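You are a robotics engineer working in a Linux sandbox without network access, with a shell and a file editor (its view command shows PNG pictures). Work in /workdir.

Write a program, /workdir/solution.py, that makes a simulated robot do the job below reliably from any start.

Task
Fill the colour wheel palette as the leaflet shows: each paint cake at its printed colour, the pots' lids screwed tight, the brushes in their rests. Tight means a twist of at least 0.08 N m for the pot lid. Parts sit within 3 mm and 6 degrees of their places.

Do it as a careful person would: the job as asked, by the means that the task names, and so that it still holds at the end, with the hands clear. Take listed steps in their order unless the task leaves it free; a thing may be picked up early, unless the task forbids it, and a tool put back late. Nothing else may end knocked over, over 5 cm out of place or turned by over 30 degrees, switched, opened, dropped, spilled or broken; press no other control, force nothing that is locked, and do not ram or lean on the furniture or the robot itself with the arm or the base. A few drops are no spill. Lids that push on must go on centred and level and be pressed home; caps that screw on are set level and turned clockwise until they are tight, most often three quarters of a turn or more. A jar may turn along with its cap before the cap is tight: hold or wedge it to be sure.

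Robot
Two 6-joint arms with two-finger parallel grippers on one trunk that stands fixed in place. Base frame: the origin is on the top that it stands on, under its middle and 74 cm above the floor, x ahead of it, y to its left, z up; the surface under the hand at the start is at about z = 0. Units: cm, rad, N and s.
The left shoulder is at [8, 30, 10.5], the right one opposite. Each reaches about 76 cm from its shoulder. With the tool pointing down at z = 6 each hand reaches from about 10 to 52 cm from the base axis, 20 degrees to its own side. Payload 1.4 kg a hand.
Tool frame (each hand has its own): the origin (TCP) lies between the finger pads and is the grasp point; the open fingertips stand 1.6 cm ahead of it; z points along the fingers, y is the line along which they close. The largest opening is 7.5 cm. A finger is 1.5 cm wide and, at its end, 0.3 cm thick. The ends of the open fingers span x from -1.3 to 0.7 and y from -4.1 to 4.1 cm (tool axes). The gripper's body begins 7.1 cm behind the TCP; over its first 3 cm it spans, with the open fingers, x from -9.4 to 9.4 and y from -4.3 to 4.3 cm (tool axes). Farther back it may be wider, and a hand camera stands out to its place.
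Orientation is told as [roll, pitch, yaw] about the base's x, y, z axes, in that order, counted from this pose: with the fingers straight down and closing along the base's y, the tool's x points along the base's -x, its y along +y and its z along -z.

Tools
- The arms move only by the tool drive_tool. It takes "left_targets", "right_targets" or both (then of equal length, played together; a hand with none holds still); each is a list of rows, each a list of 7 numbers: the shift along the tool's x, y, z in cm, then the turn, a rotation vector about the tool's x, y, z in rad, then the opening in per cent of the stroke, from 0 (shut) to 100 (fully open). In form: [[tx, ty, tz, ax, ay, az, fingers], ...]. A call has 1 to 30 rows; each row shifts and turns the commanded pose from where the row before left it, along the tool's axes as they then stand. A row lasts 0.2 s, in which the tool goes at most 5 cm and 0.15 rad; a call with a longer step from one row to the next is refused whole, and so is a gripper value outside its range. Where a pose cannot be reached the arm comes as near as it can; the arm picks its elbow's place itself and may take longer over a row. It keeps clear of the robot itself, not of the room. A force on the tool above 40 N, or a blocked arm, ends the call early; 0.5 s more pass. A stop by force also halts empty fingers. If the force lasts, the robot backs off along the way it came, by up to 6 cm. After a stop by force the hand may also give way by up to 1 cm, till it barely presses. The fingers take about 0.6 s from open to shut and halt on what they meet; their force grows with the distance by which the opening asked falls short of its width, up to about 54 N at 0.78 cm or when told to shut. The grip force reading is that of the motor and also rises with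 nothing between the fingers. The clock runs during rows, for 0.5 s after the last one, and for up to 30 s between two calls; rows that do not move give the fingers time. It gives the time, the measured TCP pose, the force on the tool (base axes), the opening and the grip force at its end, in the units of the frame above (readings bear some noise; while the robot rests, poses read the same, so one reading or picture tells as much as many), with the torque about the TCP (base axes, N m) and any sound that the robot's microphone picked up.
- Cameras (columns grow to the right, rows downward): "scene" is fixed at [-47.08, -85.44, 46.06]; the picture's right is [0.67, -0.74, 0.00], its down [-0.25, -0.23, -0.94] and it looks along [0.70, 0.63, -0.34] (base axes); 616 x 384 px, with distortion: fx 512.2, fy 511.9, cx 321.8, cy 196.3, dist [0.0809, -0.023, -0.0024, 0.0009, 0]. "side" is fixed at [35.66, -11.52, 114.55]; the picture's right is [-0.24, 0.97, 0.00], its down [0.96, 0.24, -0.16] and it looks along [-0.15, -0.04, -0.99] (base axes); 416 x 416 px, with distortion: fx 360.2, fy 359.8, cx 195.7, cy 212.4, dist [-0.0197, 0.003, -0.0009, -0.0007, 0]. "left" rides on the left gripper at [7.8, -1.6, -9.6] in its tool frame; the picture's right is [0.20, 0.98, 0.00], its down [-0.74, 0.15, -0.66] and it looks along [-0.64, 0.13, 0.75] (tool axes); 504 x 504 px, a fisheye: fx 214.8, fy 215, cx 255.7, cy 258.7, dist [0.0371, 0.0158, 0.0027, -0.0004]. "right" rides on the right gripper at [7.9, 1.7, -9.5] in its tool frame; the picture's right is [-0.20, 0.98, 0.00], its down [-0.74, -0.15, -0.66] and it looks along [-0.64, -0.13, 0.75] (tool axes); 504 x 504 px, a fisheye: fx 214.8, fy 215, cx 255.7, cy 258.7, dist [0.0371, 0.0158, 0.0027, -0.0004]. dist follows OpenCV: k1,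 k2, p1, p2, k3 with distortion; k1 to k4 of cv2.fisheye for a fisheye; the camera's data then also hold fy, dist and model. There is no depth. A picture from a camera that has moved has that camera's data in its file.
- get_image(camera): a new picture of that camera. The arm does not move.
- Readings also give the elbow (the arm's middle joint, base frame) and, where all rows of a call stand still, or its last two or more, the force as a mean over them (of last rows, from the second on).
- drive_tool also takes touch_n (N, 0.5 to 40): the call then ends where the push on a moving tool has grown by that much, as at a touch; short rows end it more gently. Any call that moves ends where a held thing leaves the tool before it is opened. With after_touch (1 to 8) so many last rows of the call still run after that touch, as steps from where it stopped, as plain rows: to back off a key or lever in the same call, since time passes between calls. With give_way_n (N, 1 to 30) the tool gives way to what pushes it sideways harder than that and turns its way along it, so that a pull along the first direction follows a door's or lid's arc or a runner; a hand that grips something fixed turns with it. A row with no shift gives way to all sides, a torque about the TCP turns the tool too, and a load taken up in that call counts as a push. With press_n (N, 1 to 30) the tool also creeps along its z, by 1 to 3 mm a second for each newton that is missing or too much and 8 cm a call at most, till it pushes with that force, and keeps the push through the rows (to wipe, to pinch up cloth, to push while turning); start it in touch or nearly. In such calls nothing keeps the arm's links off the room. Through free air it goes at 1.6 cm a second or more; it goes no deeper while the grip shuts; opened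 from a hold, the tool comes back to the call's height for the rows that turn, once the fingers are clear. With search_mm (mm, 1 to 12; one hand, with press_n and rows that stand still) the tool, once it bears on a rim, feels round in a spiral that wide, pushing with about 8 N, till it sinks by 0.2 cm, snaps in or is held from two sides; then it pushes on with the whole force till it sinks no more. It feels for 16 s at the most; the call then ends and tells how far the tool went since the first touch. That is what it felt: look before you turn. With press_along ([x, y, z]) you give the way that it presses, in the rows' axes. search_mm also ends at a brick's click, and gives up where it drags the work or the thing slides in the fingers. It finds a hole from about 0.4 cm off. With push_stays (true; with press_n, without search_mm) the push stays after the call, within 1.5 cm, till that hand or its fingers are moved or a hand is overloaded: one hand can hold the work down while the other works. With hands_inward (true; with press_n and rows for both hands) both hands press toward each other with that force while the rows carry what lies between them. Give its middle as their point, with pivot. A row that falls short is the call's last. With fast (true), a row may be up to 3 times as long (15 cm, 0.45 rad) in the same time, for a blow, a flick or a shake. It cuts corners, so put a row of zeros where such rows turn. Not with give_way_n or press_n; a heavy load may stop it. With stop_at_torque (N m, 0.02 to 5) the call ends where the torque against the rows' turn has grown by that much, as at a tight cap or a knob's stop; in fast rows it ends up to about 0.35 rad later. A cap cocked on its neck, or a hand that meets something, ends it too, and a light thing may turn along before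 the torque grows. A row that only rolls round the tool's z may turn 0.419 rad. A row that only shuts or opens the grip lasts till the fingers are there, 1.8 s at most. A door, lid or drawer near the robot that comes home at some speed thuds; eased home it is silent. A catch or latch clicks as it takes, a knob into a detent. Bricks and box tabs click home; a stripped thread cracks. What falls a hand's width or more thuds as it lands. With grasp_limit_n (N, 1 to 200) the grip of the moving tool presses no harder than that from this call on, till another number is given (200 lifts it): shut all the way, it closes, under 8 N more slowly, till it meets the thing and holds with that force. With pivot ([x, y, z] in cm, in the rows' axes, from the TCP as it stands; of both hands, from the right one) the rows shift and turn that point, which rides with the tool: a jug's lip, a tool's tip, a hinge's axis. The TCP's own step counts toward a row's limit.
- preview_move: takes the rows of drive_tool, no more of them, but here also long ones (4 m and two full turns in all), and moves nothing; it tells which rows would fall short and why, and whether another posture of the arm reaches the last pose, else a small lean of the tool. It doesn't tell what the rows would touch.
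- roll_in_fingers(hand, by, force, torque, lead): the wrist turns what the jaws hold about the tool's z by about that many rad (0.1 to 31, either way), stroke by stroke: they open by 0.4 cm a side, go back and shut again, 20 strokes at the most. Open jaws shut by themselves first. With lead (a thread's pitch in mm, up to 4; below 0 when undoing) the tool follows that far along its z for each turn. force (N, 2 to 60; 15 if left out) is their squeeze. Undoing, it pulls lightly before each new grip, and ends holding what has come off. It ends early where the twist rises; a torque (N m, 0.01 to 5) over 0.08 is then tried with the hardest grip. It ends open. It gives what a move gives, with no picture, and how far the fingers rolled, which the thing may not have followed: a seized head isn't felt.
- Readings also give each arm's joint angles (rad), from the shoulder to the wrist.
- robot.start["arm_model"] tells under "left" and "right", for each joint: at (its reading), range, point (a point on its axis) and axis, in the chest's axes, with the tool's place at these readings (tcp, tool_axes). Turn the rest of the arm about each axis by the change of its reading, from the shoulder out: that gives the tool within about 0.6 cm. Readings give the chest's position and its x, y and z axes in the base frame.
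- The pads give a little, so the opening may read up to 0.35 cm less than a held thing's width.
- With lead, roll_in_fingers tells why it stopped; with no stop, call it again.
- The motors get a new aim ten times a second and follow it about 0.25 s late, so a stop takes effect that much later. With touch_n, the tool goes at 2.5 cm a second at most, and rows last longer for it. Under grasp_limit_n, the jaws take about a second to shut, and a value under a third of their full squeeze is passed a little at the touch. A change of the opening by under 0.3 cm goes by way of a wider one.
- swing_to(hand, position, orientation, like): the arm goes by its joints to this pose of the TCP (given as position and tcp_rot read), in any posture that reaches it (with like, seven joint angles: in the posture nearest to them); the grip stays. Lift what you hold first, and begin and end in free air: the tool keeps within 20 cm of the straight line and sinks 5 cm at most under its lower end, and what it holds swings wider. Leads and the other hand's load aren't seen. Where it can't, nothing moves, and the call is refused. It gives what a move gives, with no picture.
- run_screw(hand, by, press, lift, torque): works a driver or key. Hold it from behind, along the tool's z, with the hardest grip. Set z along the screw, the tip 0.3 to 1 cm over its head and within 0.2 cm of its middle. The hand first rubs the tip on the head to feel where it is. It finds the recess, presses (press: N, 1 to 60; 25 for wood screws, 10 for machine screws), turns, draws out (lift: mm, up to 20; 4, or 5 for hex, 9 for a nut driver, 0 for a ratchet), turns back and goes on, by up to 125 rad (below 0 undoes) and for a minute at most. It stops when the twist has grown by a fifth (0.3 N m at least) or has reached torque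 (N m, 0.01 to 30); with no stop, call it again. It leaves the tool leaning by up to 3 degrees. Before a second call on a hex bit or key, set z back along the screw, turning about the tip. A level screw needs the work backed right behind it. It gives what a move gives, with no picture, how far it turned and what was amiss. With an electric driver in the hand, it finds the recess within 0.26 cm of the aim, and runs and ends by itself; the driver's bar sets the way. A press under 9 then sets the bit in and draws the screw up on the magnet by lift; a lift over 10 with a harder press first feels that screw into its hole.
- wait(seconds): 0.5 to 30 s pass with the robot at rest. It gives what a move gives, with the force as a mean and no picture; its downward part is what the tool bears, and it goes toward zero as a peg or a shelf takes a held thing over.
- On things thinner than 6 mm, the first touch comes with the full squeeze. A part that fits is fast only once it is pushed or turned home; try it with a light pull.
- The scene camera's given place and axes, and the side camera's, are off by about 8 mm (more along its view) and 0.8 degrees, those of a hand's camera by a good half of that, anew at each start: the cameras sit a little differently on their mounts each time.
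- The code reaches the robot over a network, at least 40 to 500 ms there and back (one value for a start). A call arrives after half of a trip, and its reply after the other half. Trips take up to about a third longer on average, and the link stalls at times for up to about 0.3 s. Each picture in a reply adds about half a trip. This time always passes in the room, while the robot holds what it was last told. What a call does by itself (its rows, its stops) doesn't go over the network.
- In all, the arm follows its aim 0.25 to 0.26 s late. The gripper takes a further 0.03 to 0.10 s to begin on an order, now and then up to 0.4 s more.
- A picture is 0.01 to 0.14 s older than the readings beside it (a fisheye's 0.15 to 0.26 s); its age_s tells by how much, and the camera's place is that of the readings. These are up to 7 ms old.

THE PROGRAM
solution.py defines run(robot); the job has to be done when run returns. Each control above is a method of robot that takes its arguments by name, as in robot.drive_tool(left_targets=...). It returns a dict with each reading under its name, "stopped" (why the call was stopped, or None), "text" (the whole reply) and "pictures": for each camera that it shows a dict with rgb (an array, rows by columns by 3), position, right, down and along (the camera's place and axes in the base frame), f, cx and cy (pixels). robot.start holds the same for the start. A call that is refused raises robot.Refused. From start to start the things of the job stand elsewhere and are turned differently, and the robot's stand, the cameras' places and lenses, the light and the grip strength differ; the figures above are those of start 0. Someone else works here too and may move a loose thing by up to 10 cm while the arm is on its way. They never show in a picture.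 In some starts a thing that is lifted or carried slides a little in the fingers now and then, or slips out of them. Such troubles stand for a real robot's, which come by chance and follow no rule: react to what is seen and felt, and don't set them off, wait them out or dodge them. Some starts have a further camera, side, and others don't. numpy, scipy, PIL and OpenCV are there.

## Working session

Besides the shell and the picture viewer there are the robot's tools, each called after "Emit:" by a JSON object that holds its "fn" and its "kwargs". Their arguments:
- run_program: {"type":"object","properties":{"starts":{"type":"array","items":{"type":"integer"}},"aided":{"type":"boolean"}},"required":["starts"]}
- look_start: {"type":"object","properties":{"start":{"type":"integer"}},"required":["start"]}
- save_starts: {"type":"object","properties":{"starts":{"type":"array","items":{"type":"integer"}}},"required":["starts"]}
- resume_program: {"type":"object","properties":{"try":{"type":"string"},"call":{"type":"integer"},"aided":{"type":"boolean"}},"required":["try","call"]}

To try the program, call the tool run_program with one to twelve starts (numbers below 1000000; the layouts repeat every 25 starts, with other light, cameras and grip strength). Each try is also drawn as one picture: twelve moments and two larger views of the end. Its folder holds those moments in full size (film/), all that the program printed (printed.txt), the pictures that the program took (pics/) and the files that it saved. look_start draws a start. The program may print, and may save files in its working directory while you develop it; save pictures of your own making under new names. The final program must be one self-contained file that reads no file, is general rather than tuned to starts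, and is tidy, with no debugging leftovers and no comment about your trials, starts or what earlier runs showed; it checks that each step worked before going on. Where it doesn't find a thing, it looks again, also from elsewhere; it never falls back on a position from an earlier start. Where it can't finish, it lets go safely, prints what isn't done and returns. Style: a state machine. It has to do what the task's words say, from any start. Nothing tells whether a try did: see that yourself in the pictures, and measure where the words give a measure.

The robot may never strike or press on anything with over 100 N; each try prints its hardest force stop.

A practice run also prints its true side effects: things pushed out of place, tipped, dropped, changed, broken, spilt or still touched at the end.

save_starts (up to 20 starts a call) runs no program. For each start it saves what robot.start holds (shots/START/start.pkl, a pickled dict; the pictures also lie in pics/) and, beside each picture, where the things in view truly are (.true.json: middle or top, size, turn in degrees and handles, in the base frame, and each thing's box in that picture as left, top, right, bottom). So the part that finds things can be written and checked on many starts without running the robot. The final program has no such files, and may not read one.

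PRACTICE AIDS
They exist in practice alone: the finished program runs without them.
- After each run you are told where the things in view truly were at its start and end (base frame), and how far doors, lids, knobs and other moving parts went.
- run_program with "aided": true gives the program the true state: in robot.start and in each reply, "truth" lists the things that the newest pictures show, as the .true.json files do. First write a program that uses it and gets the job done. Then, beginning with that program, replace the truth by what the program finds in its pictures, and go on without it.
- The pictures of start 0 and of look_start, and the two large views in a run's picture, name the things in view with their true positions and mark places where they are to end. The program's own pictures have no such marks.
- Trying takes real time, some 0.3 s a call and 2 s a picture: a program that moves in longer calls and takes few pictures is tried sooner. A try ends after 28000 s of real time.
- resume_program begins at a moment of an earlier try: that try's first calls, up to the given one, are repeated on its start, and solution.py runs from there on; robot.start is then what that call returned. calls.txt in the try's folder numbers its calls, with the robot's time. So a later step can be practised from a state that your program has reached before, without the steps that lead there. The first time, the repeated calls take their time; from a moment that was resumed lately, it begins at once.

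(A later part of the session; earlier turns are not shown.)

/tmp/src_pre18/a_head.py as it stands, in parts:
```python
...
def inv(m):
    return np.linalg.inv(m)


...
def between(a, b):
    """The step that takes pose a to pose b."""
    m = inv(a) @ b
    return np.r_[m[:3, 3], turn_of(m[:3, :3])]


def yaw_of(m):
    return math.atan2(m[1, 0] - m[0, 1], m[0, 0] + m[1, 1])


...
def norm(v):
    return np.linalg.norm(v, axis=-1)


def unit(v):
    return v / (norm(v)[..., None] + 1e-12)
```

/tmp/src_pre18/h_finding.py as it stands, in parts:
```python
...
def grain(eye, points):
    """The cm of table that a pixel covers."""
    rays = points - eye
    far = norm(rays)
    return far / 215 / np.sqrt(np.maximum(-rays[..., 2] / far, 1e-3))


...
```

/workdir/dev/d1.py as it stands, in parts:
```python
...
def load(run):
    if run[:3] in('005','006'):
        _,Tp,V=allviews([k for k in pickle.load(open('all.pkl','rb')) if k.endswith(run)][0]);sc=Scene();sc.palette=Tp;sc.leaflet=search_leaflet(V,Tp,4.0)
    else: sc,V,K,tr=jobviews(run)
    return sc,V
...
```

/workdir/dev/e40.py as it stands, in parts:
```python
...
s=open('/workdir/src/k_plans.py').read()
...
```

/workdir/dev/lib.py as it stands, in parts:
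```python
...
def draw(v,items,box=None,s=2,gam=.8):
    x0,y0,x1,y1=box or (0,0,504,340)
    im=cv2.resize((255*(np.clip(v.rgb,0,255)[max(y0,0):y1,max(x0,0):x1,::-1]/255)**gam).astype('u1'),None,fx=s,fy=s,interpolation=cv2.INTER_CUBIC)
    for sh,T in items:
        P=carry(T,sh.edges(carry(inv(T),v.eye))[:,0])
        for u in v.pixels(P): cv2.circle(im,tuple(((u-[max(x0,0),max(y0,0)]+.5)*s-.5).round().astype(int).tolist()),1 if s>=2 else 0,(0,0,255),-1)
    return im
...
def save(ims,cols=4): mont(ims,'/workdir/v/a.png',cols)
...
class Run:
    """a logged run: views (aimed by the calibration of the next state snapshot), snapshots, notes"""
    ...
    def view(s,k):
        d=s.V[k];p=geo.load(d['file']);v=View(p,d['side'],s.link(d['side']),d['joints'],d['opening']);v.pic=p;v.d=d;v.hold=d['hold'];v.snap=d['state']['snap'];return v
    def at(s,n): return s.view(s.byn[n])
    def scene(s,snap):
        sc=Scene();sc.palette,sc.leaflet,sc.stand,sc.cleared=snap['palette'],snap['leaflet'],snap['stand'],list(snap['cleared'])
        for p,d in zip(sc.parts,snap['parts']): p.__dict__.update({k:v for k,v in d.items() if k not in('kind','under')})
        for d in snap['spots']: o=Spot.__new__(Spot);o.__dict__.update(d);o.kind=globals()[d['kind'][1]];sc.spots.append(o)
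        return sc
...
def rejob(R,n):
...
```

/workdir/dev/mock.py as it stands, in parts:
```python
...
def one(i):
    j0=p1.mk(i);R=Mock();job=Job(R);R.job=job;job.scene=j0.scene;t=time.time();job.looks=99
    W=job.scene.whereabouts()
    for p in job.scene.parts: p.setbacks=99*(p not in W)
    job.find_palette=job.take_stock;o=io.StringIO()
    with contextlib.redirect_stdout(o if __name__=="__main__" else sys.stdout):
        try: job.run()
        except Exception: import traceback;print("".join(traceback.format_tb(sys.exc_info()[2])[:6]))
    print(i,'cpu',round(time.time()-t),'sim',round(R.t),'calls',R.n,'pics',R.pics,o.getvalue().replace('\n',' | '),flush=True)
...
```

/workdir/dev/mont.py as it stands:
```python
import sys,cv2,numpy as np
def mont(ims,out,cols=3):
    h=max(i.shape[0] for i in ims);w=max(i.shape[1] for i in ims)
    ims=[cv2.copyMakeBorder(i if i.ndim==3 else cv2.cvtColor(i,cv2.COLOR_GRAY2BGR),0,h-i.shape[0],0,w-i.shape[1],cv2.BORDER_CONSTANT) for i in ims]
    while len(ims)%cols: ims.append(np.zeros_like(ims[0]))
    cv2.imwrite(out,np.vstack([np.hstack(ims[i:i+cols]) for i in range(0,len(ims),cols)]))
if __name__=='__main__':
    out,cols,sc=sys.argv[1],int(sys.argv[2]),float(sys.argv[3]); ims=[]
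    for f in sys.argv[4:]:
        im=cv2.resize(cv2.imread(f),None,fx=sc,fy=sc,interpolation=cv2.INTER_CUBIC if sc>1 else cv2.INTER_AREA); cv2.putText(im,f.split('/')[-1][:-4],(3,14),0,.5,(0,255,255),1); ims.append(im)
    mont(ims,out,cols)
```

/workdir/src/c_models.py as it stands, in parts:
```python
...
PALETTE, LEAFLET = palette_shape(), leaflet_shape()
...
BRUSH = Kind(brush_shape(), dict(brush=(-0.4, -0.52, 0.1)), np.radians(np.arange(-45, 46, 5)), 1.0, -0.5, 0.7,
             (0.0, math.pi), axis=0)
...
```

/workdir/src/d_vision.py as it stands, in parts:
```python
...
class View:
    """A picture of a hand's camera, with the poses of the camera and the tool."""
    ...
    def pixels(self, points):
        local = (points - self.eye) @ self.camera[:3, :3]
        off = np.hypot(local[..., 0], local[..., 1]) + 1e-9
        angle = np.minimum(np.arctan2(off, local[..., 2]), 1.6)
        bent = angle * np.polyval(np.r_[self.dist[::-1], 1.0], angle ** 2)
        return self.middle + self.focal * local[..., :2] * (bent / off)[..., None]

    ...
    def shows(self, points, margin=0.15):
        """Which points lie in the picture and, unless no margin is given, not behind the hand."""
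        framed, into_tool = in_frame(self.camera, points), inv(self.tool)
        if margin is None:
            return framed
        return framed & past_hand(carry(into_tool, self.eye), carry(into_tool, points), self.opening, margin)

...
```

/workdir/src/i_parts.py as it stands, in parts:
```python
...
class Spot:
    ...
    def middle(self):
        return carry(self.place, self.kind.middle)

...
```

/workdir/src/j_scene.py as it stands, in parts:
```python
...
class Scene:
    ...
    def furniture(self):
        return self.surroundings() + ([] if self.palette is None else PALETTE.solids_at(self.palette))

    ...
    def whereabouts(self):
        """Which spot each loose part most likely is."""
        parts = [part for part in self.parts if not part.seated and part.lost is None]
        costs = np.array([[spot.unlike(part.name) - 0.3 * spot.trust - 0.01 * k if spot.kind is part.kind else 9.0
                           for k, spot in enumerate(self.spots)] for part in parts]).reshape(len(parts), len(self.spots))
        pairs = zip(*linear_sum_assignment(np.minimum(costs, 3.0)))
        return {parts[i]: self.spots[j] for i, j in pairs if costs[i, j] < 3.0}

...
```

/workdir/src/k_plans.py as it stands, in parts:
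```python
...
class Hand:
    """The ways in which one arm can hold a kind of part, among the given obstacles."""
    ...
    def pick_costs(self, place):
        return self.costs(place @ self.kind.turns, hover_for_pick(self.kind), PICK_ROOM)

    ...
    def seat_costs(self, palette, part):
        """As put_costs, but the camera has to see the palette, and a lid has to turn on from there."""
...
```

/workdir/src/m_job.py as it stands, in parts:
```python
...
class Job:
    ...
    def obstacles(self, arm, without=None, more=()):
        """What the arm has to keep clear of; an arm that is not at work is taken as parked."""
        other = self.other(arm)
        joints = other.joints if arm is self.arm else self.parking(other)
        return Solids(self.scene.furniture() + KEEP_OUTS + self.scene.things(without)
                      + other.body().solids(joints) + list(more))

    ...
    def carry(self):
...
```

```bash
cd /workdir/dev && cat > t57.py <<'E'
from lib import *
R=Run('019_start161')
for n in (494,497):
    job=rejob(R,n);sc=job.scene
    if n==497:
        sn=[s['snap'] for s in R.states if s['n']==497][0];
    part=[p for p in sc.parts if not p.seated][0];spot=sc.whereabouts()[part]
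    print(n,part.name,spot.middle,np.degrees(yaw_of(spot.place)),spot.place[:3,3],'stand',None if sc.stand is None else (sc.stand[:3,3],np.degrees(yaw_of(sc.stand))))
    print([(s.middle.round(1),round(s.trust,1),s.kind is BRUSH) for s in sc.spots])
    print('leaflet',sc.leaflet[:3,3],np.degrees(yaw_of(sc.leaflet)))
    for a in job.arms.values():
        h=Hand(a,BRUSH,job.obstacles(a,spot));print(a.side,h.pick_costs(spot.place).min(1),h.seat_costs(sc.palette,part).min(1))
v=R.at(497);im=(255*(np.clip(v.pic['rgb'][:,:,::-1],0,255)/255)**.75).astype('u1').copy()
save([im,draw(v,[(BRUSH.shape,spot.place),(LEAFLET,sc.leaflet)],(0,0,504,504),1)],2)
E
python t57.py; cat ../src/c_models.py
```

```text
494 brush [ 68.374 -21.592   1.5  ] -49.05880824338833 [ 68.374 -21.592   1.5  ] stand (array([ 67.105, -22.647,   0.   ]), np.float64(-49.6640329585262))
[(array([ 49.8, -32.1,   1.8]), 2.5, False), (array([ 57.8, -24.9,   0.8]), 2.5, False), (array([ 62.5, -35.1,   1.8]), 2.5, False), (array([ 76.9, -32.7,   0.8]), np.float64(2.0), False), (array([ 68.4, -21.6,   1.5]), np.float64(0.7), True)]
leaflet [57.891 -5.038  0.   ] -45.24087076496059
right [  inf   inf 2.929   inf 2.294   inf 1.991   inf 1.986   inf 2.208   inf 2.707   inf   inf 3.578   inf 2.879   inf 3.248] [1.73  1.815 1.721 1.898 2.106 2.429 2.895 3.543 3.795   inf 4.875   inf 6.17    inf 1.715 1.747 2.062 2.058 2.903 2.874]
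left [inf inf inf inf inf inf inf inf inf inf inf inf inf inf inf inf inf inf inf inf] [  inf   inf 3.026   inf 2.13    inf 2.527   inf 3.235   inf 4.083   inf 5.034   inf   inf   inf   inf   inf   inf   inf]
497 brush [ 66.332 -19.396   1.5  ] 129.61558014557056 [ 66.332 -19.396   1.5  ] stand (array([ 67.105, -22.647,   0.   ]), np.float64(-49.6640329585262))
[(array([ 49.8, -32.1,   1.8]), 2.5, False), (array([ 57.9, -24.8,   0.8]), 2.5, False), (array([ 62.5, -35.1,   1.8]), 2.5, False), (array([ 76.9, -32.7,   0.8]), np.float64(2.0), False), (array([ 66.3, -19.4,   1.5]), np.float64(0.7), True)]
leaflet [57.891 -5.038  0.   ] -45.24087076496059
right [inf inf inf inf inf inf inf inf inf inf inf inf inf inf inf inf inf inf inf inf] [1.73  1.815 1.721 1.898 2.106 2.429 2.895 3.543 3.795   inf 4.875   inf 6.17    inf 1.715 1.747 2.062 2.058 2.903 2.874]
left [inf inf inf inf inf inf inf inf inf inf inf inf inf inf inf inf inf inf inf inf] [  inf   inf 3.026   inf 2.13    inf 2.527   inf 3.235   inf 4.083   inf 5.034   inf   inf   inf   inf   inf   inf   inf]

# ------------------------------------------------------------------ the hand and the kit

FINGER_FRONT, FINGER_END = 0.65, 1.6
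FINGER_THICK = ((-5.5, -3.6, -2.4, -1.4, 1.3, 1.6), (2.5, 1.68, 1.16, 0.72, 0.26, 0.22))
FINGER_BACK = ((-5.0, -2.4, -0.8, 0.6, 1.3, 1.6), (-9.0, -4.15, -2.5, -1.44, -0.7, -0.55))
FULL_OPENING = 7.5


def finger_shape(opening):
    """The outline of the open fingers; they are darker than what lies behind them."""
    shape = Shape(PALE)
    for side in (1, -1):
        outer = [(FINGER_FRONT, opening / 2 + np.interp(z, *FINGER_THICK), z) for z in (1.3, -1.4, -2.4, -3.6)]
        inner = [(x, opening / 2 + y, z) for x, y, z in
                 ((-0.62, 0.0, 1.3), (-1.44, 0.02, 0.6), (-2.5, 0.04, -0.8), (-4.15, 0.19, -2.4))]
        for line, outward in ((outer, side), (inner, -side)):
            line = np.array(line) * (1, side, 1)
            for a, b in zip(line, line[1:]):
                count = round(norm(b - a) / 0.25)
                shape.add(a + np.outer((np.arange(count) + 0.5) / count, b - a), unit(b - a), (0, outward, 0))
        shape.add([(0.5, side * (opening / 2 + 0.15), FINGER_END)] * 2, (0, 1, 0), (0.5, 0, 0.7))
    return shape


BOARD_HALF, BOARD_TOP = (16.5, 14.2), 1.2
WHEEL = np.array([-5.0, 2.2])
WHEEL_COLOURS = ("red", "orange", "yellow", "green", "teal", "blue", "purple", "pink")
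WELLS = {name: WHEEL + 7.2 * np.array([math.cos(k * math.pi / 4), math.sin(k * math.pi / 4)])
         for k, name in enumerate(WHEEL_COLOURS)}
WELLS.update(black=WHEEL + (8.8, 8.8), white=WHEEL + (-8.8, 8.8),
             grey=WHEEL + (-8.8, -8.8), brown=WHEEL + (8.8, -8.8))
POT_SOCKETS = ((11.8, 10.0), (11.8, 2.2))
SPONGE_SOCKET = (11.8, -5.2)
BRUSH_RESTS = ((-3.5, -10.05), (-3.5, -12.55))


def palette_shape():
    shape = Shape(PALE)
    points, normals = outline(BOARD_HALF[0] - 0.08, BOARD_HALF[1] - 0.08, 0.3, 0.8)
    shape.add(points + (0, 0, BOARD_TOP - 0.08), np.cross(UP, normals), -3 * normals, -normals)
    shape.add(points + (0, 0, 0.08), np.cross(UP, normals), UP, normals)
    shape.top(4.68, 4.68, 4.68, BOARD_TOP, WHEEL, -0.5, 0.6)
    for name, well in WELLS.items():
        shape.rim(1.94, 1.94, 1.94, 0.23, BOARD_TOP + 0.7, well)
        if name in ("black", "brown"):
            shape.top(0.8, 0.8, 0.8, BOARD_TOP, well, -0.5, 0.35)
    shape.rim(2.82, 2.82, 2.82, 0.27, BOARD_TOP + 0.7, WHEEL)
    for socket in POT_SOCKETS:
        shape.rim(2.34, 2.34, 0.05, 0.23, BOARD_TOP + 1.4, socket)
    shape.rim(2.74, 1.85, 0.05, 0.23, BOARD_TOP + 0.8, SPONGE_SOCKET)
    shape.solid(*BOARD_HALF, 0.0, 0.0, BOARD_TOP)
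    for well in WELLS.values():
        shape.solid(2.17, 2.17, 2.17, BOARD_TOP, BOARD_TOP + 0.7, flat(*well))
    shape.solid(3.1, 3.1, 3.1, BOARD_TOP, BOARD_TOP + 0.7, flat(*WHEEL))
    for socket in POT_SOCKETS:
        shape.solid(2.6, 2.6, 0.0, BOARD_TOP, BOARD_TOP + 1.4, flat(*socket))
    shape.solid(3.0, 2.1, 0.0, BOARD_TOP, BOARD_TOP + 0.8, flat(*SPONGE_SOCKET))
    for (x, y), end in itertools.product(BRUSH_RESTS, (-4.0, 4.0)):
        shape.solid(0.3, 0.95, 0.0, BOARD_TOP, BOARD_TOP + 1.2, flat(x + end, y))
    return shape


def leaflet_shape():
    """The leaning sheet: its foot runs along x, and it leans back toward y."""
    shape = Shape(PALE)
    sheet = pose((0, 0, 0.35), about(0, math.radians(60))) @ flat(0, 14.9)
    points, normals = outline(21.15, 14.9, 0.05, 0.6)
    normals = normals @ sheet[:3, :3].T
    shape.add(carry(sheet, points), np.cross(sheet[:3, 2], normals), -normals)
    return shape.solid(21.3, 15.2, 0.0, -1.0, 0.3, sheet).solid(21.3, 9.0, 0.0, 0.0, 0.5, flat(0, 9.0))


def block(a, b, corner, height):
    eased = a - 0.03, b - 0.03, corner - 0.03
    shape = Shape().top(*eased, height - 0.03).foot(*eased, 0.03).underside(*eased)
    return shape.wall(a, b, corner, 0.0, height).solid(a, b, corner, 0.0, height)


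def cake_shape():
    """A round cake of paint in a low pale pan."""
    shape = Shape().top(1.66, 1.66, 1.66, 1.78).foot(1.72, 1.72, 1.72, 0.52, PAINT).foot(1.78, 1.78, 1.78, 0.03, PALE)
    return shape.underside(1.78, 1.78, 1.78, PALE).wall(1.72, 1.72, 1.72, 0.55, 1.8).solid(1.75, 1.75, 1.75, 0.0, 1.8)


def dish_shape():
    shape = Shape().top(2.63, 2.63, 2.63, 1.98).top(2.42, 2.42, 2.42, 1.98, inward=-0.35).foot(2.66, 2.66, 2.66, 0.03)
    return shape.underside(2.66, 2.66, 2.66).wall(2.69, 2.69, 2.69, 0.0, 2.0).solid(2.7, 2.7, 2.7, 0.0, 2.0)


def lid_shape():
    return block(2.07, 2.07, 2.07, 1.5).underside(1.84, 1.84, 1.84, CREASE)


def pot_shape():
    shape = block(2.2, 2.2, 0.5, 3.6).top(1.73, 1.73, 1.73, 4.97)
    shape.top(1.38, 1.38, 1.38, 4.97, inward=-0.35)
    return shape.wall(1.75, 1.75, 1.75, 3.6, 5.0).solid(1.75, 1.75, 1.75, 3.6, 5.0)


def brush_shape():
    """A brush about its middle, with the bristles toward x."""
    profile = ((-9.0, 0.2), (-7.0, 0.42), (-5.0, 0.5), (5.2, 0.5), (7.4, 0.36), (8.0, 0.4), (9.0, 0.02))
    shape = Spindle(profile, ((5.2, -1), (7.4, 1), (-9.0, 1)))
    return shape.solid(0.5, 0.5, 0.5, -9.0, 9.0, pose(rotation=about(1, math.pi / 2)))


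PALETTE, LEAFLET = palette_shape(), leaflet_shape()
BRUSH_STAND = Shape().solid(5.0, 3.2, 0.0, 0.0, 0.4)
BRUSH_STAND.solid(0.3, 2.6, 0.0, 0.0, 1.7, flat(4.0, 0)).solid(0.3, 2.6, 0.0, 0.0, 1.7, flat(-4.0, 0))
STAND_HEIGHT, STAND_SPACING = 1.5, 3.15


class Kind:
    """A kind of part: its shape and colours, the turns that leave it as it is, and how it is held.

    tips is the height of the fingertips on it; rim is how deep it sinks into its place.
    """

    def __init__(self, shape, colours, turns, width, tips, rim, ways=(0.0,), axis=2):
        self.shape, self.colours, self.width, self.tips, self.rim, self.ways = shape, colours, width, tips, rim, ways
        self.turns = pose(rotation=about(axis, turns))
        self.round = axis == 2 and len(turns) > 4
        self.twist = 0.2 if self.round else 2.5
        frame, a, b, corner, low, high = shape.solids[0]
        ring = outline(a, b, corner, 0.9)[0]
        levels = np.linspace(low, high, max(2, round((high - low) / 1.5)))
        self.hull = carry(frame, np.concatenate([ring + z * UP for z in levels]))
        self.middle = self.hull.mean(0)
        self.height = max([0.0] + list(shape.lines[:, 0, 2]))
        self.floor, self.usual = (0.0, 0.0) if axis == 2 else (width / 2, STAND_HEIGHT)

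    def grip(self, pitch, way):
        """The tool's pose in the part's frame, with the fingers' lowest corner at its set height."""
        corner = FINGER_FRONT * abs(math.sin(pitch))
        fingers = pose((min(0.45 * math.tan(pitch), 0.6), 0, self.tips + corner), about(1, -pitch) @ TOOL_DOWN)
        return flat(0, 0, 0, way) @ fingers @ flat(0, 0, -FINGER_END)


# Colours are told against the table's, as logs: brightness, red over green, blue over green.
PAINTS = dict(pink=(0.02, 0.73, 0.72), red=(-0.45, 1.0, 0.22), orange=(-0.21, 0.51, -0.52), yellow=(0.0, 0.01, -1.08),
              green=(-0.47, -0.89, -0.44), teal=(-0.27, -1.1, 0.29), blue=(-0.35, -0.48, 0.95),
              purple=(-0.29, 0.26, 0.99), grey=(-0.04, -0.15, 0.27), brown=(-0.57, 0.21, 0.01),
              black=(-0.83, -0.14, 0.28), white=(0.56, -0.16, 0.26))
ALL_ROUND = np.radians(np.arange(0, 360, 10))
CAKE = Kind(cake_shape(), PAINTS, ALL_ROUND, 3.4, 0.85, 0.7)
DISH = Kind(dish_shape(), dict(dish=(0.25, -0.13, 0.2)), ALL_ROUND, 5.4, 0.9, 0.7)
SPONGE = Kind(block(2.55, 1.7, 0.2, 2.15), dict(sponge=(0.06, 0.01, -0.42)), (0.0, math.pi), 3.4, 1.0, 0.8,
              (0.0, math.pi / 2))
BRUSH = Kind(brush_shape(), dict(brush=(-0.4, -0.52, 0.1)), np.radians(np.arange(-45, 46, 5)), 1.0, -0.5, 0.7,
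             (0.0, math.pi), axis=0)
POT = Kind(pot_shape(), dict(pot=(0.13, -0.31, 0.34)), np.radians((0, 90, 180, 270)), 4.4, 1.9, 1.4)
LID = Kind(lid_shape(), dict(lid=(-0.42, -0.39, 0.59)), ALL_ROUND, 4.15, 0.35, 1.0)


class Part:
    """A part of the kit, with its place in the palette's frame; lost tells where one that fell was last known."""

    def __init__(self, name, kind, at, height=BOARD_TOP, under=None):
        self.name, self.kind, self.seat, self.under = name, kind, flat(*at, height), under
        self.seated, self.lost, self.setbacks, self.drags, self.turned = False, None, 0, 0, 0.0


def kit():
    """The parts, in the order of the leaflet's steps."""
    pots = [Part("pot", POT, at) for at in POT_SOCKETS]
    return ([Part(name, CAKE, WELLS[name]) for name in PAINTS]
            + [Part("dish", DISH, WHEEL), Part("sponge", SPONGE, SPONGE_SOCKET)]
            + [Part("brush", BRUSH, at, 2.27) for at in BRUSH_RESTS] + pots
            + [Part("lid", LID, at, BOARD_TOP + POT.height - LID.rim, pot) for at, pot in zip(POT_SOCKETS, pots)])
```

View /workdir/v/a.png

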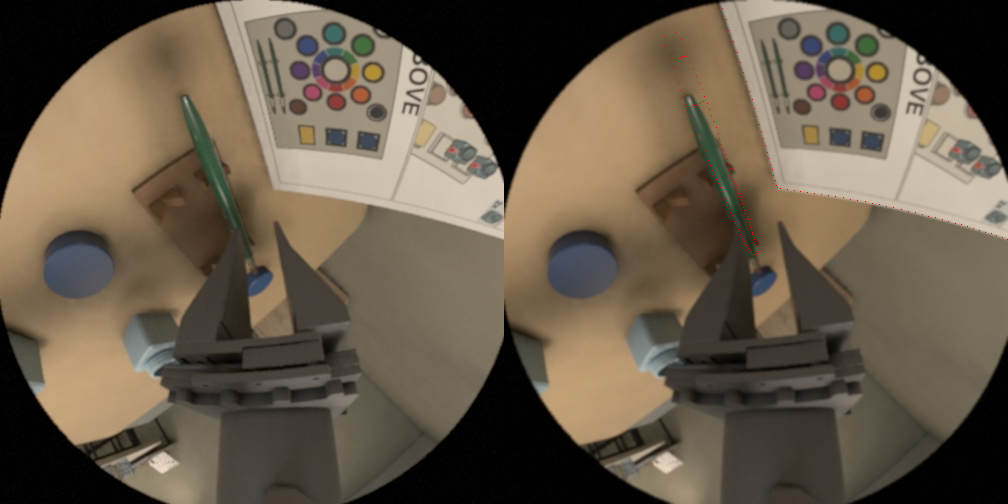

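```bash
cd /workdir/dev && cat > t58.py <<'E'
from lib import *
def one(d):
    try: R=Run(d.split('/')[-1])
    except Exception as e: return
    out=[]
    for a,b in zip(R.states,R.states[1:]):
        if a['name']=='reach' and a['snap']['spot']['kind'][1]=='BRUSH':
            p=a['snap']['spot']['place'];q=b['snap']['spot']['place'];o=between(p,q);x=(inv(p)@q)
            out.append('%d:%s dx%.1f dy%.1f tr%.1f w%d>%s'%(b['n'],'FLIP' if x[0,0]<0 else '',x[0,3],x[1,3],a['snap']['spot']['trust'],a['snap']['spot']['weight'],b['name'][:3]))
    if out: print(d[-12:],' | '.join(out),flush=True)
from multiprocessing import Pool
Pool(2).map(one,sorted(glob.glob('/workdir/runs/01[4-9]_start*')),1)
E
python t58.py; cat ../src/d_vision.py
```

```text
016_start100 800: dx-0.7 dy-0.1 tr2.0 w173>gra | 821:FLIP dx-1.9 dy0.4 tr2.5 w424>cho | 825: dx-0.9 dy0.3 tr2.5 w566>gra
016_start101 801: dx-0.3 dy0.2 tr2.0 w141>gra | 819: dx0.1 dy0.5 tr2.5 w202>gra
016_start102 593: dx0.2 dy-0.1 tr2.5 w184>gra | 617: dx-1.3 dy0.2 tr2.5 w277>gra | 652: dx0.0 dy0.0 tr2.5 w458>rec | 680: dx-0.3 dy0.3 tr2.5 w498>gra
016_start103 698: dx0.0 dy0.0 tr2.5 w251>gra | 722: dx0.2 dy0.0 tr2.5 w275>gra
016_start104 800: dx-0.6 dy0.2 tr1.0 w67>gra
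016_start107 787: dx-0.2 dy-0.2 tr1.0 w72>gra | 805: dx-0.3 dy0.3 tr1.0 w127>gra
016_start108 883: dx0.0 dy0.0 tr1.0 w75>gra | 903: dx-2.2 dy0.2 tr2.0 w247>cho | 907: dx1.3 dy-0.0 tr2.5 w406>gra
016_start111 881: dx0.1 dy-0.7 tr2.5 w157>gra
016_start119 724: dx-0.1 dy-0.1 tr2.5 w118>gra | 747: dx-0.3 dy0.0 tr2.5 w348>gra
017_start112 338:FLIP dx-0.4 dy0.5 tr2.0 w134>cho | 341:FLIP dx-0.6 dy-0.0 tr2.5 w300>cho | 344:FLIP dx-0.3 dy-0.0 tr2.5 w479>cho | 347:FLIP dx-1.0 dy0.1 tr2.5 w639>cho | 350: dx-0.7 dy-0.1 tr2.5 w823>gra
016_start120 1705: dx-0.1 dy-0.1 tr2.5 w230>gra | 1723:FLIP dx-0.9 dy0.1 tr2.5 w357>cho | 1727: dx0.6 dy-0.1 tr2.5 w496>gra
017_start114 386: dx-0.2 dy-0.3 tr1.0 w80>gra | 418: dx-0.3 dy0.2 tr2.5 w344>gra
017_start116 426: dx0.1 dy0.1 tr1.4 w228>rec | 467: dx-0.2 dy0.1 tr2.5 w765>gra | 485: dx0.2 dy-0.2 tr2.5 w649>gra
017_start117 368: dx0.0 dy0.2 tr2.0 w114>gra | 437: dx0.2 dy0.0 tr2.5 w379>gra
017_start121 359: dx-0.3 dy0.1 tr2.0 w143>gra | 377: dx-0.1 dy0.2 tr2.5 w335>gra
017_start123 517: dx-0.2 dy0.2 tr2.5 w264>gra | 538: dx-0.0 dy0.5 tr2.5 w380>gra
017_start131 471: dx-0.4 dy0.1 tr1.2 w188>gra | 495: dx0.0 dy0.0 tr1.0 w42>rec | 537: dx-0.2 dy0.1 tr2.2 w375>gra
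018_start136 66: dx-0.6 dy-0.6 tr1.0 w56>gra | 107: dx0.0 dy-0.1 tr1.0 w80>gra
019_start150 332: dx-0.8 dy0.4 tr2.0 w151>gra | 354: dx-1.3 dy-0.0 tr1.0 w399>gra | 368: dx0.5 dy0.0 tr1.0 w399>gra
019_start151 389: dx-0.4 dy0.2 tr1.0 w110>gra | 421: dx0.0 dy-0.1 tr1.0 w399>gra | 436: dx-0.3 dy0.1 tr1.0 w399>gra
019_start152 414: dx0.0 dy-0.3 tr2.0 w149>gra | 449: dx-0.0 dy-0.0 tr0.7 w123>gra
019_start156 394: dx-0.3 dy-0.5 tr1.0 w104>gra | 412: dx-0.3 dy0.5 tr1.0 w86>gra
019_start161 471: dx0.2 dy-0.4 tr2.5 w211>gra | 497:FLIP dx-3.0 dy-0.1 tr0.7 w138>cho
019_start162 371: dx0.0 dy0.0 tr1.0 w131>rec | 378: dx-0.0 dy0.0 tr1.0 w100>rec | 385: dx-0.2 dy-0.0 tr1.0 w99>gra | 411: dx0.4 dy-0.3 tr2.0 w285>gra
019_start165 400: dx-0.5 dy0.0 tr1.0 w108>gra | 430: dx-0.1 dy0.8 tr2.0 w245>gra
019_start166 414: dx0.0 dy0.1 tr1.0 w90>gra | 433: dx-0.2 dy-0.4 tr2.0 w268>gra
019_start168 488: dx-0.2 dy-0.3 tr0.9 w60>gra | 513: dx-0.2 dy-0.6 tr1.0 w45>gra
019_start170 467: dx0.0 dy0.0 tr1.0 w103>rec | 474: dx0.0 dy0.0 tr1.0 w94>rec | 481: dx0.0 dy-0.0 tr1.0 w86>gra | 516: dx0.2 dy-0.3 tr1.0 w399>gra | 532: dx0.4 dy0.1 tr1.0 w399>gra

# ------------------------------------------------------------------ pictures

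class View:
    """A picture of a hand's camera, with the poses of the camera and the tool."""

    def __init__(self, picture, side, linkage, joints, opening):
        self.side, self.joints, self.opening = side, joints, opening
        self.aim(linkage)
        self.focal = np.array([picture["f"], picture["fy"]], float)
        self.middle = np.array([picture["cx"], picture["cy"]], float)
        self.dist = np.asarray(picture["dist"], float)
        self.rgb = cv2.GaussianBlur(np.asarray(picture["rgb"], np.float32), (0, 0), 0.7)

    def aim(self, linkage):
        self.tool = linkage.tool(self.joints)
        self.camera = self.tool @ linkage.mount

    @property
    def eye(self):
        return self.camera[:3, 3]

    def pixels(self, points):
        local = (points - self.eye) @ self.camera[:3, :3]
        off = np.hypot(local[..., 0], local[..., 1]) + 1e-9
        angle = np.minimum(np.arctan2(off, local[..., 2]), 1.6)
        bent = angle * np.polyval(np.r_[self.dist[::-1], 1.0], angle ** 2)
        return self.middle + self.focal * local[..., :2] * (bent / off)[..., None]

    def colours(self, pixels):
        listed = np.asarray(pixels, np.float32).reshape(-1, 2)
        padded = np.resize(listed, (math.ceil(len(listed) / 512) or 1, 512, 2))
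        found = cv2.remap(self.rgb, padded, None, cv2.INTER_CUBIC)
        return np.maximum(found.reshape(-1, 3)[:len(listed)], 0).reshape(pixels.shape[:-1] + (3,))

    def shows(self, points, margin=0.15):
        """Which points lie in the picture and, unless no margin is given, not behind the hand."""
        framed, into_tool = in_frame(self.camera, points), inv(self.tool)
        if margin is None:
            return framed
        return framed & past_hand(carry(into_tool, self.eye), carry(into_tool, points), self.opening, margin)

    def moved(self, change):
        """The same picture, with the camera's pose corrected."""
        view = copy.copy(self)
        view.tool, view.camera = change @ self.tool, change @ self.camera
        return view


def in_frame(camera, points):
    return unit(points - camera[:3, 3]) @ camera[:3, 2] > math.cos(1.05)


def past_hand(eye, points, opening, margin):
    """Which points the hand leaves in sight; all is given in the tool's frame."""
    rays, inner = points - eye, opening / 2 - margin
    shown = np.ones(points.shape[:-1], bool)
    for axis, level in ((0, FINGER_FRONT + margin), (1, inner), (1, -inner)):
        share = (level - eye[axis]) / np.where(rays[..., axis] == 0, 1e-9, rays[..., axis])
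        x, y, z = np.moveaxis(eye + rays * share[..., None], -1, 0)
        finger = ((x < FINGER_FRONT + margin + 0.01) & (z < FINGER_END + margin)
                  & (x > np.interp(z, *FINGER_BACK) - margin) & (abs(y) > inner - 0.01)
                  & (abs(y) < inner + np.interp(z, *FINGER_THICK) + 2 * margin))
        body = (axis == 0) & (z < -4.0) & (abs(y) < 8.5)
        shown &= ~((finger | body) & (share > 0) & (share < 1))
    return shown


class Fit:
    """A pose found in a picture, with the share and number of its edges that the picture bears out.

    merit also tells how strong and how near these edges are, and how likely the pose was.
    """

    def __init__(self, place, share=0.0, count=0.0, merit=0.0):
        self.place, self.share, self.count, self.merit = place, share, count, merit

    @property
    def evidence(self):
        """What speaks for the pose less what speaks against it, to compare poses that show other edges."""
        shown = self.count / (self.share + 1e-6)
        return self.merit * (shown + 5) - 0.33 * shown


def best_of(fits):
    return max(fits, key=lambda fit: fit.merit)


def edge_lines(view, place, rows):
    """Where model edges lie in a picture: pixels, inward normals, and how well the picture can show each."""
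    points = carry(place, rows[:, 0])
    pixels = view.pixels(points)
    along, inward = [view.pixels(carry(place, rows[:, 0] + 0.02 * rows[:, k])) - pixels for k in (1, 2)]
    normal = unit(along)[..., ::-1] * (1, -1)
    width = (inward * normal).sum(-1) / 0.02
    weight = np.minimum(abs(width) / 2.0, 1.0) ** 2 * (1 - 0.6 * rows[:, 3, 2])
    return pixels, normal * np.sign(width)[..., None], weight


def edge_candidates(view, pixels, normal, looks, reach):
    """Steps in colour across each model edge: their distances, and how much they are like that edge."""
    sign, inside, outside = looks.T[..., None]
    offsets = np.arange(-reach - 3, reach + 3.1, 0.5)
    line = pixels[:, None] + offsets[:, None] * normal[:, None]
    colour = sum(view.colours(line + s * normal[:, None, ::-1] * (1, -1)) for s in (-1.2, 0, 1.2)) / 3
    change = colour[:, 5:-3] - colour[:, 3:-5]
    lighter = change.mean(2)
    tint = 1.2 * inside * norm(change - lighter[..., None])
    step = np.hypot(lighter, tint)
    fitting = np.where(lighter * sign >= 0, 1.0, np.clip(3 * tint / (step + 1e-6) - 0.8, 0.15, 1.0) * inside)
    before, here, after = step[:, :-2], step[:, 1:-1], step[:, 2:]
    contrast = here / (colour[:, 5:-5].mean(2) / 2 + colour.mean((1, 2))[:, None] / 2 + 20) * (1.7 - 0.7 * (inside - outside))
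    peak = (here > before) & (here >= after) & (contrast > 0.02)
    distance = offsets[5:-5] + 0.25 * (before - after) / np.minimum(before - 2 * here + after, -1e-6)
    strength = peak * np.minimum(contrast / 0.11, 1.0) * fitting[:, 1:-1]
    if inside.any():
        own = unit(np.median(colour[inside[:, 0] > 0, -4:], axis=(0, 1)) + 10)
        alike = np.exp(-(norm(unit(colour + 10) - own) / 0.2) ** 2)
        strength *= (0.25 + 0.75 * alike[:, 9:-1]) ** inside * alike[:, 1:-9] ** (2 * outside)
    return np.where(peak, distance, 0.0), strength


def edge_evidence(view, shape, place, blockers, reach, margin):
    """For each edge in sight: how its pixel moves with the pose, its weight, and the steps in colour near it."""
    rows = shape.edges(carry(inv(place), view.eye))
    points = carry(place, rows[:, 0])
    shown = view.shows(points, margin)
    if blockers is not None:
        shown &= ~blockers.hide(view.eye, points)
    if shown.sum() < 10:
        return None
    rows, points = rows[shown], points[shown]
    pixels, normal, weight = edge_lines(view, place, rows)
    slope = np.stack([((view.pixels(points + 0.01 * axis) - pixels) * normal).sum(1) / 0.01
                      for axis in place[:3, :3].T], 1)
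    return (np.c_[slope, np.cross(rows[:, 0], slope)], weight,
            *edge_candidates(view, pixels, normal, rows[:, 3], math.ceil(reach)))


def fit_shape(views, shape, start, slack, blockers=None, reach=6.0, prior=None, margin=0.15):
    """Move a shape from its start till its edges lie on those of one or more pictures.

    slack tells how far it may well be off the prior pose, along and about its own axes.
    """
    prior = start if prior is None else prior
    stiffness = np.diag(1.0 / np.square(slack))
    place, scales = start, [reach * 0.6 ** k for k in range(6) if reach * 0.6 ** k > 2.2] + [2.0, 2.0]
    for scale in scales:
        evidence = [edge_evidence(view, shape, place, blockers, scale, margin) for view in np.atleast_1d(views)]
        if not any(evidence):
            return Fit(start)
        jacobian, weight, distance, strength = map(np.concatenate, zip(*filter(None, evidence)))
        astray, step = between(prior, place), np.zeros(6)
        for width in scale * np.array([0.7, 0.55, 0.45, 0.4]):
            left = distance - (jacobian @ step)[:, None]
            liking = strength * np.exp(-0.5 * (left / width) ** 2)
            best = liking.argmax(1), np.arange(len(left))
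            left, liking = left.T[best], liking.T[best]
            weighted = jacobian.T * liking * weight / width ** 2
            hessian = weighted @ jacobian + stiffness
            step += np.linalg.solve(hessian, weighted @ left - stiffness @ (astray + step))
        place = nudged(place, step)
    good = weight @ ((abs(left) < 0.9) & (liking > 0.05))
    unlikely = np.square(between(prior, place) / slack).sum()
    return Fit(place, good / (weight.sum() + 1e-6), good, (weight @ liking - 0.3 * unlikely) / (weight.sum() + 5))


def edge_steps(view, shape, starts, blockers=None, margin=0.15):
    """For many like poses: the step in colour across each edge, how well it shows, and its pixel."""
    middle = starts[len(starts) // 2]
    rows = shape.edges(carry(inv(middle), view.eye))
    if blockers is not None:
        rows = rows[~blockers.hide(view.eye, carry(middle, rows[:, 0]))]
    rows = rows[::max(1, len(rows) // 200)]
    pixels, normal, weight = edge_lines(view, starts, rows)
    inside, outside = view.colours(pixels + 1.3 * normal), view.colours(pixels - 1.3 * normal)
    change = (inside - outside) / ((inside + outside).mean(-1, keepdims=True) / 2 + 20)
    step = np.clip(np.where(rows[:, 3, 1], norm(change) / 2, change.mean(-1)) / 0.15, -0.5, 1)
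    return step, weight * view.shows(carry(starts, rows[:, 0]), margin), pixels


def likeliest(views, shape, starts, blockers=None, keep=3, margin=0.15):
    """Of many like poses, those few that lay a shape's edges on the strongest steps in colour."""
    steps = [edge_steps(view, shape, starts, blockers, margin) for view in np.atleast_1d(views)]
    step, shown, pixels = [np.concatenate(part, 1) for part in zip(*steps)]
    score = (step * shown).sum(1) / (shown.sum(1) + 0.2 * shown.shape[1] + 1)
    chosen = []
    for k in np.argsort(-score):
        if all(norm(pixels[k] - pixels[j]).sum() > 3 * shown.shape[1] for j in chosen):
            chosen.append(k)
            if len(chosen) == keep:
                break
    return starts[chosen]


def best_fit(views, shape, starts, slack, blockers=None, reach=6.0, keep=3, prior=None, margin=0.15):
    return best_of(fit_shape(views, shape, start, slack, blockers, reach, prior, margin)
                   for start in likeliest(views, shape, starts, blockers, keep, margin))


def spread_round(place, **ranges):
    """Poses on a grid about a pose: x, y, z, yaw and so on, each as (farthest, step) in its axes."""
    axes = []
    for name in ("x", "y", "z", "roll", "pitch", "yaw"):
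        farthest, step = ranges.get(name, (0, 1))
        axes.append(step * np.arange(-round(farthest / step), round(farthest / step) + 1))
    grid = np.array(list(itertools.product(*axes)), float)
    return place @ pose(grid[:, :3], turn(grid[:, 3:]))
```

```bash
cd /workdir/dev && cat > t59.py <<'E'
from lib import *
def one(d):
    try: R=Run(d.split('/')[-1])
    except Exception as e: return []
    out=[]
    gs=[a for a in R.states if a['name']=='grasp' and a['snap']['spot']['kind'][1]=='BRUSH' and a['snap']['spot']['place'][2,3]>1.2 and not a['snap']['spot'].get('fallen')]
    seen=[]
    for g in gs:
        P=g['snap']['move']['source']
        if any(norm(P[:3,3]-q)<1.5 for q in seen): continue
        seen.append(P[:3,3])
        for k,dv in enumerate(R.V):
            if dv['n']>g['n'] or dv['state']['name'] not in('search','reach','calibrate','find_palette','find_leaflet','check'): continue
            if dv['state']['name']=='check': continue
            v=R.view(k)
            if grain(v.eye,P[:3,3])>.2 or v.shows(carry(P,np.outer([-4,-2,0,2,4],(1,0,0)))).mean()<.5: continue
            sc=R.scene(v.snap if v.snap['palette'] is not None else g['snap'])
            del v.snap,v.d,v.pic;x=dict(v.__dict__);x.pop('rgb');x['file']=dv['file']
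            out.append(dict(run=d[-12:],n=dv['n'],state=dv['state']['name'],P=P,view=x,fixed=R.scene(g['snap']).furniture(),own=dv['n']==g['n'],id=len(seen)))
    return out
from multiprocessing import Pool
L=sum(Pool(2).map(one,sorted(glob.glob('/workdir/runs/01[4-9]_start*')),1),[])
pickle.dump(L,open('brush.pkl','wb'));print(len(L))
E
time python t59.py
cat > t60.py <<'E'
from lib import *
L=pickle.load(open('brush.pkl','rb'))
def mkv(d):
    v=View.__new__(View);v.__dict__.update(d['view']);v.pic=geo.load(v.file);v.rgb=cv2.GaussianBlur(np.asarray(v.pic['rgb'],'f4'),(0,0),.7);return v
def strip(v,P,s=13):
    xs=np.arange(-13,13,1/s);ys=np.arange(-1.6,1.6,1/s);across=unit(np.cross(P[:3,0],v.eye-P[:3,3]))
    pts=carry(P,np.outer(xs,(1,0,0)))+ys[:,None,None]*across
    im=cv2.remap(np.asarray(v.pic['rgb'],'f4'),v.pixels(pts).astype('f4'),None,cv2.INTER_CUBIC);return (255*(np.clip(im,0,255)[...,::-1]/255)**.7).astype('u1').copy()
if __name__=='__main__':
    sel=[d for d in L if eval(sys.argv[1])][:84];ims=[]
    for d in sel:
        v=mkv(d);im=strip(v,d['P']);cv2.putText(im,'%s %d %d %.2f'%(d['run'][-3:],d['id'],d['n'],grain(v.eye,d['P'][:3,3])),(2,10),0,.35,(0,255,255),1);ims.append(im)
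    save(ims,4)
E
python t60.py "d['state']=='reach' and (d['own'] or d['run'][-3:] in ('112','100','120'))"
```

```text
232
real	0m18.911s
user	0m31.577s
sys	0m0.931s
```

View /workdir/v/a.png

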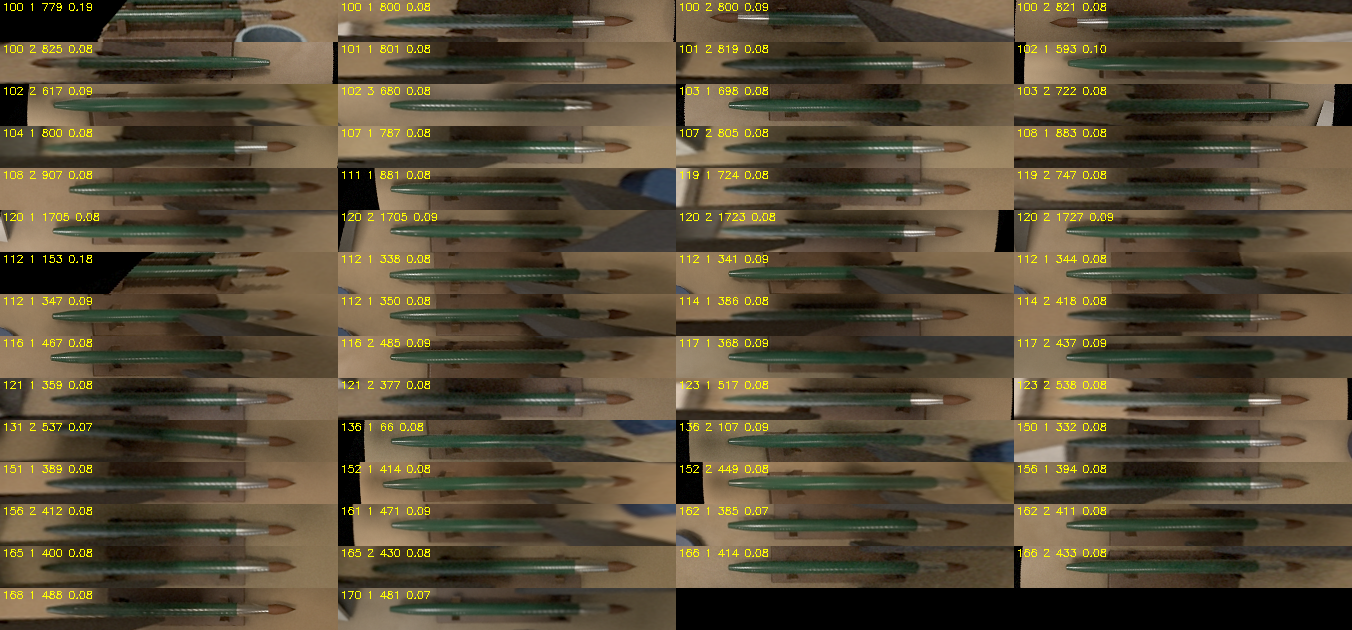

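```bash
cd /workdir/dev && python t60.py "d['state']!='reach' and d['id']==1 and grain(d['view']['camera'][:3,3],d['P'][:3,3])<.17"; sed -n 95,162p ../src/b_shapes.py
```

```text
        points, normals = outline(a, b, corner, 0.25)
        return self.add(points + (0, 0, z), np.cross(UP, normals), UP / 3 if look is PALE else UP, normals, look)

    def underside(self, a, b, corner, look=None):
        points, normals = outline(a, b, corner, 0.25)
        return self.add(points, np.cross(UP, normals), -normals, -UP, look)

    def rim(self, a, b, corner, wall, z, at=(0, 0)):
        self.top(a, b, corner, z, at, -wall, 0.5)
        return self.top(a + wall, b + wall, corner + wall, z, at, wall, 0.5)

    def wall(self, a, b, corner, low, high):
        self.walls.append((*outline(a, b, corner, 0.05), np.arange(low + 0.2, high - 0.1, 0.25)))
        return self

    def solid(self, a, b, corner, low, high, frame=None):
        self.solids.append((np.eye(4) if frame is None else frame, a, b, corner, low, high))
        return self

    def solids_at(self, place):
        return [(place @ item[0],) + item[1:] for item in self.solids]

    def edges(self, eye):
        """The edges that show from the eye, which is given in the thing's frame."""
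        facing = self.lines[:, 4]
        rows = self.lines[((unit(eye - self.lines[:, 0]) * facing).sum(1) > 0.1) | ~facing.any(1), :4]
        if self.look is PALE:
            return rows
        near_side = (rows[:, 2, 2] == 0) & ((unit(eye - rows[:, 0]) * rows[:, 2]).sum(1) < -0.15)
        rows[near_side & (rows[:, 3, 1] > 0), 3] = CREASE
        rows = [rows]
        for points, normals, heights in self.walls:
            seen = ((eye - points) * normals).sum(1) > 0
            for k in np.flatnonzero(seen != np.roll(seen, 1)):
                inward = unit(np.cross(UP, eye - points[k]))
                inward *= -np.sign(inward @ points[k])
                rows.append([(points[k] + z * UP, UP, inward, CONTOUR) for z in heights])
        rows = np.concatenate(rows)
        if len(self.solids) > 1 or eye[2] < self.solids[0][5]:
            rows = rows[~Solids(self.solids).hide(eye, rows[:, 0], -0.1)]
        return rows


class Spindle(Shape):
    """A thin round thing along x, given by (x, radius) pairs, with marks across it."""

    def __init__(self, profile, marks):
        super().__init__()
        self.profile, self.marks = np.array(profile), marks

    def radius(self, x):
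        return np.interp(x, *self.profile.T)

    def edges(self, eye):
        axis, rows = np.array([1.0, 0, 0]), []
        toward = unit(eye * (0, 1, 1))
        across = np.cross(axis, toward)
        for x in np.arange(self.profile[0, 0] + 0.3, self.profile[-1, 0] - 0.3, 0.35):
            slope = (self.radius(x + 0.1) - self.radius(x - 0.1)) / 0.2
            rows += [(x * axis + s * self.radius(x) * across, axis + s * slope * across, -s * across, CONTOUR)
                     for s in (1, -1)]
        for x, side in self.marks:
            for angle in np.linspace(-0.7, 0.7, 7):
                c, s = math.cos(angle), math.sin(angle)
                rows.append((x * axis + self.radius(x) * (c * toward + s * across),
                             c * across - s * toward, side * axis, CONTOUR))
        return np.array(rows)
```

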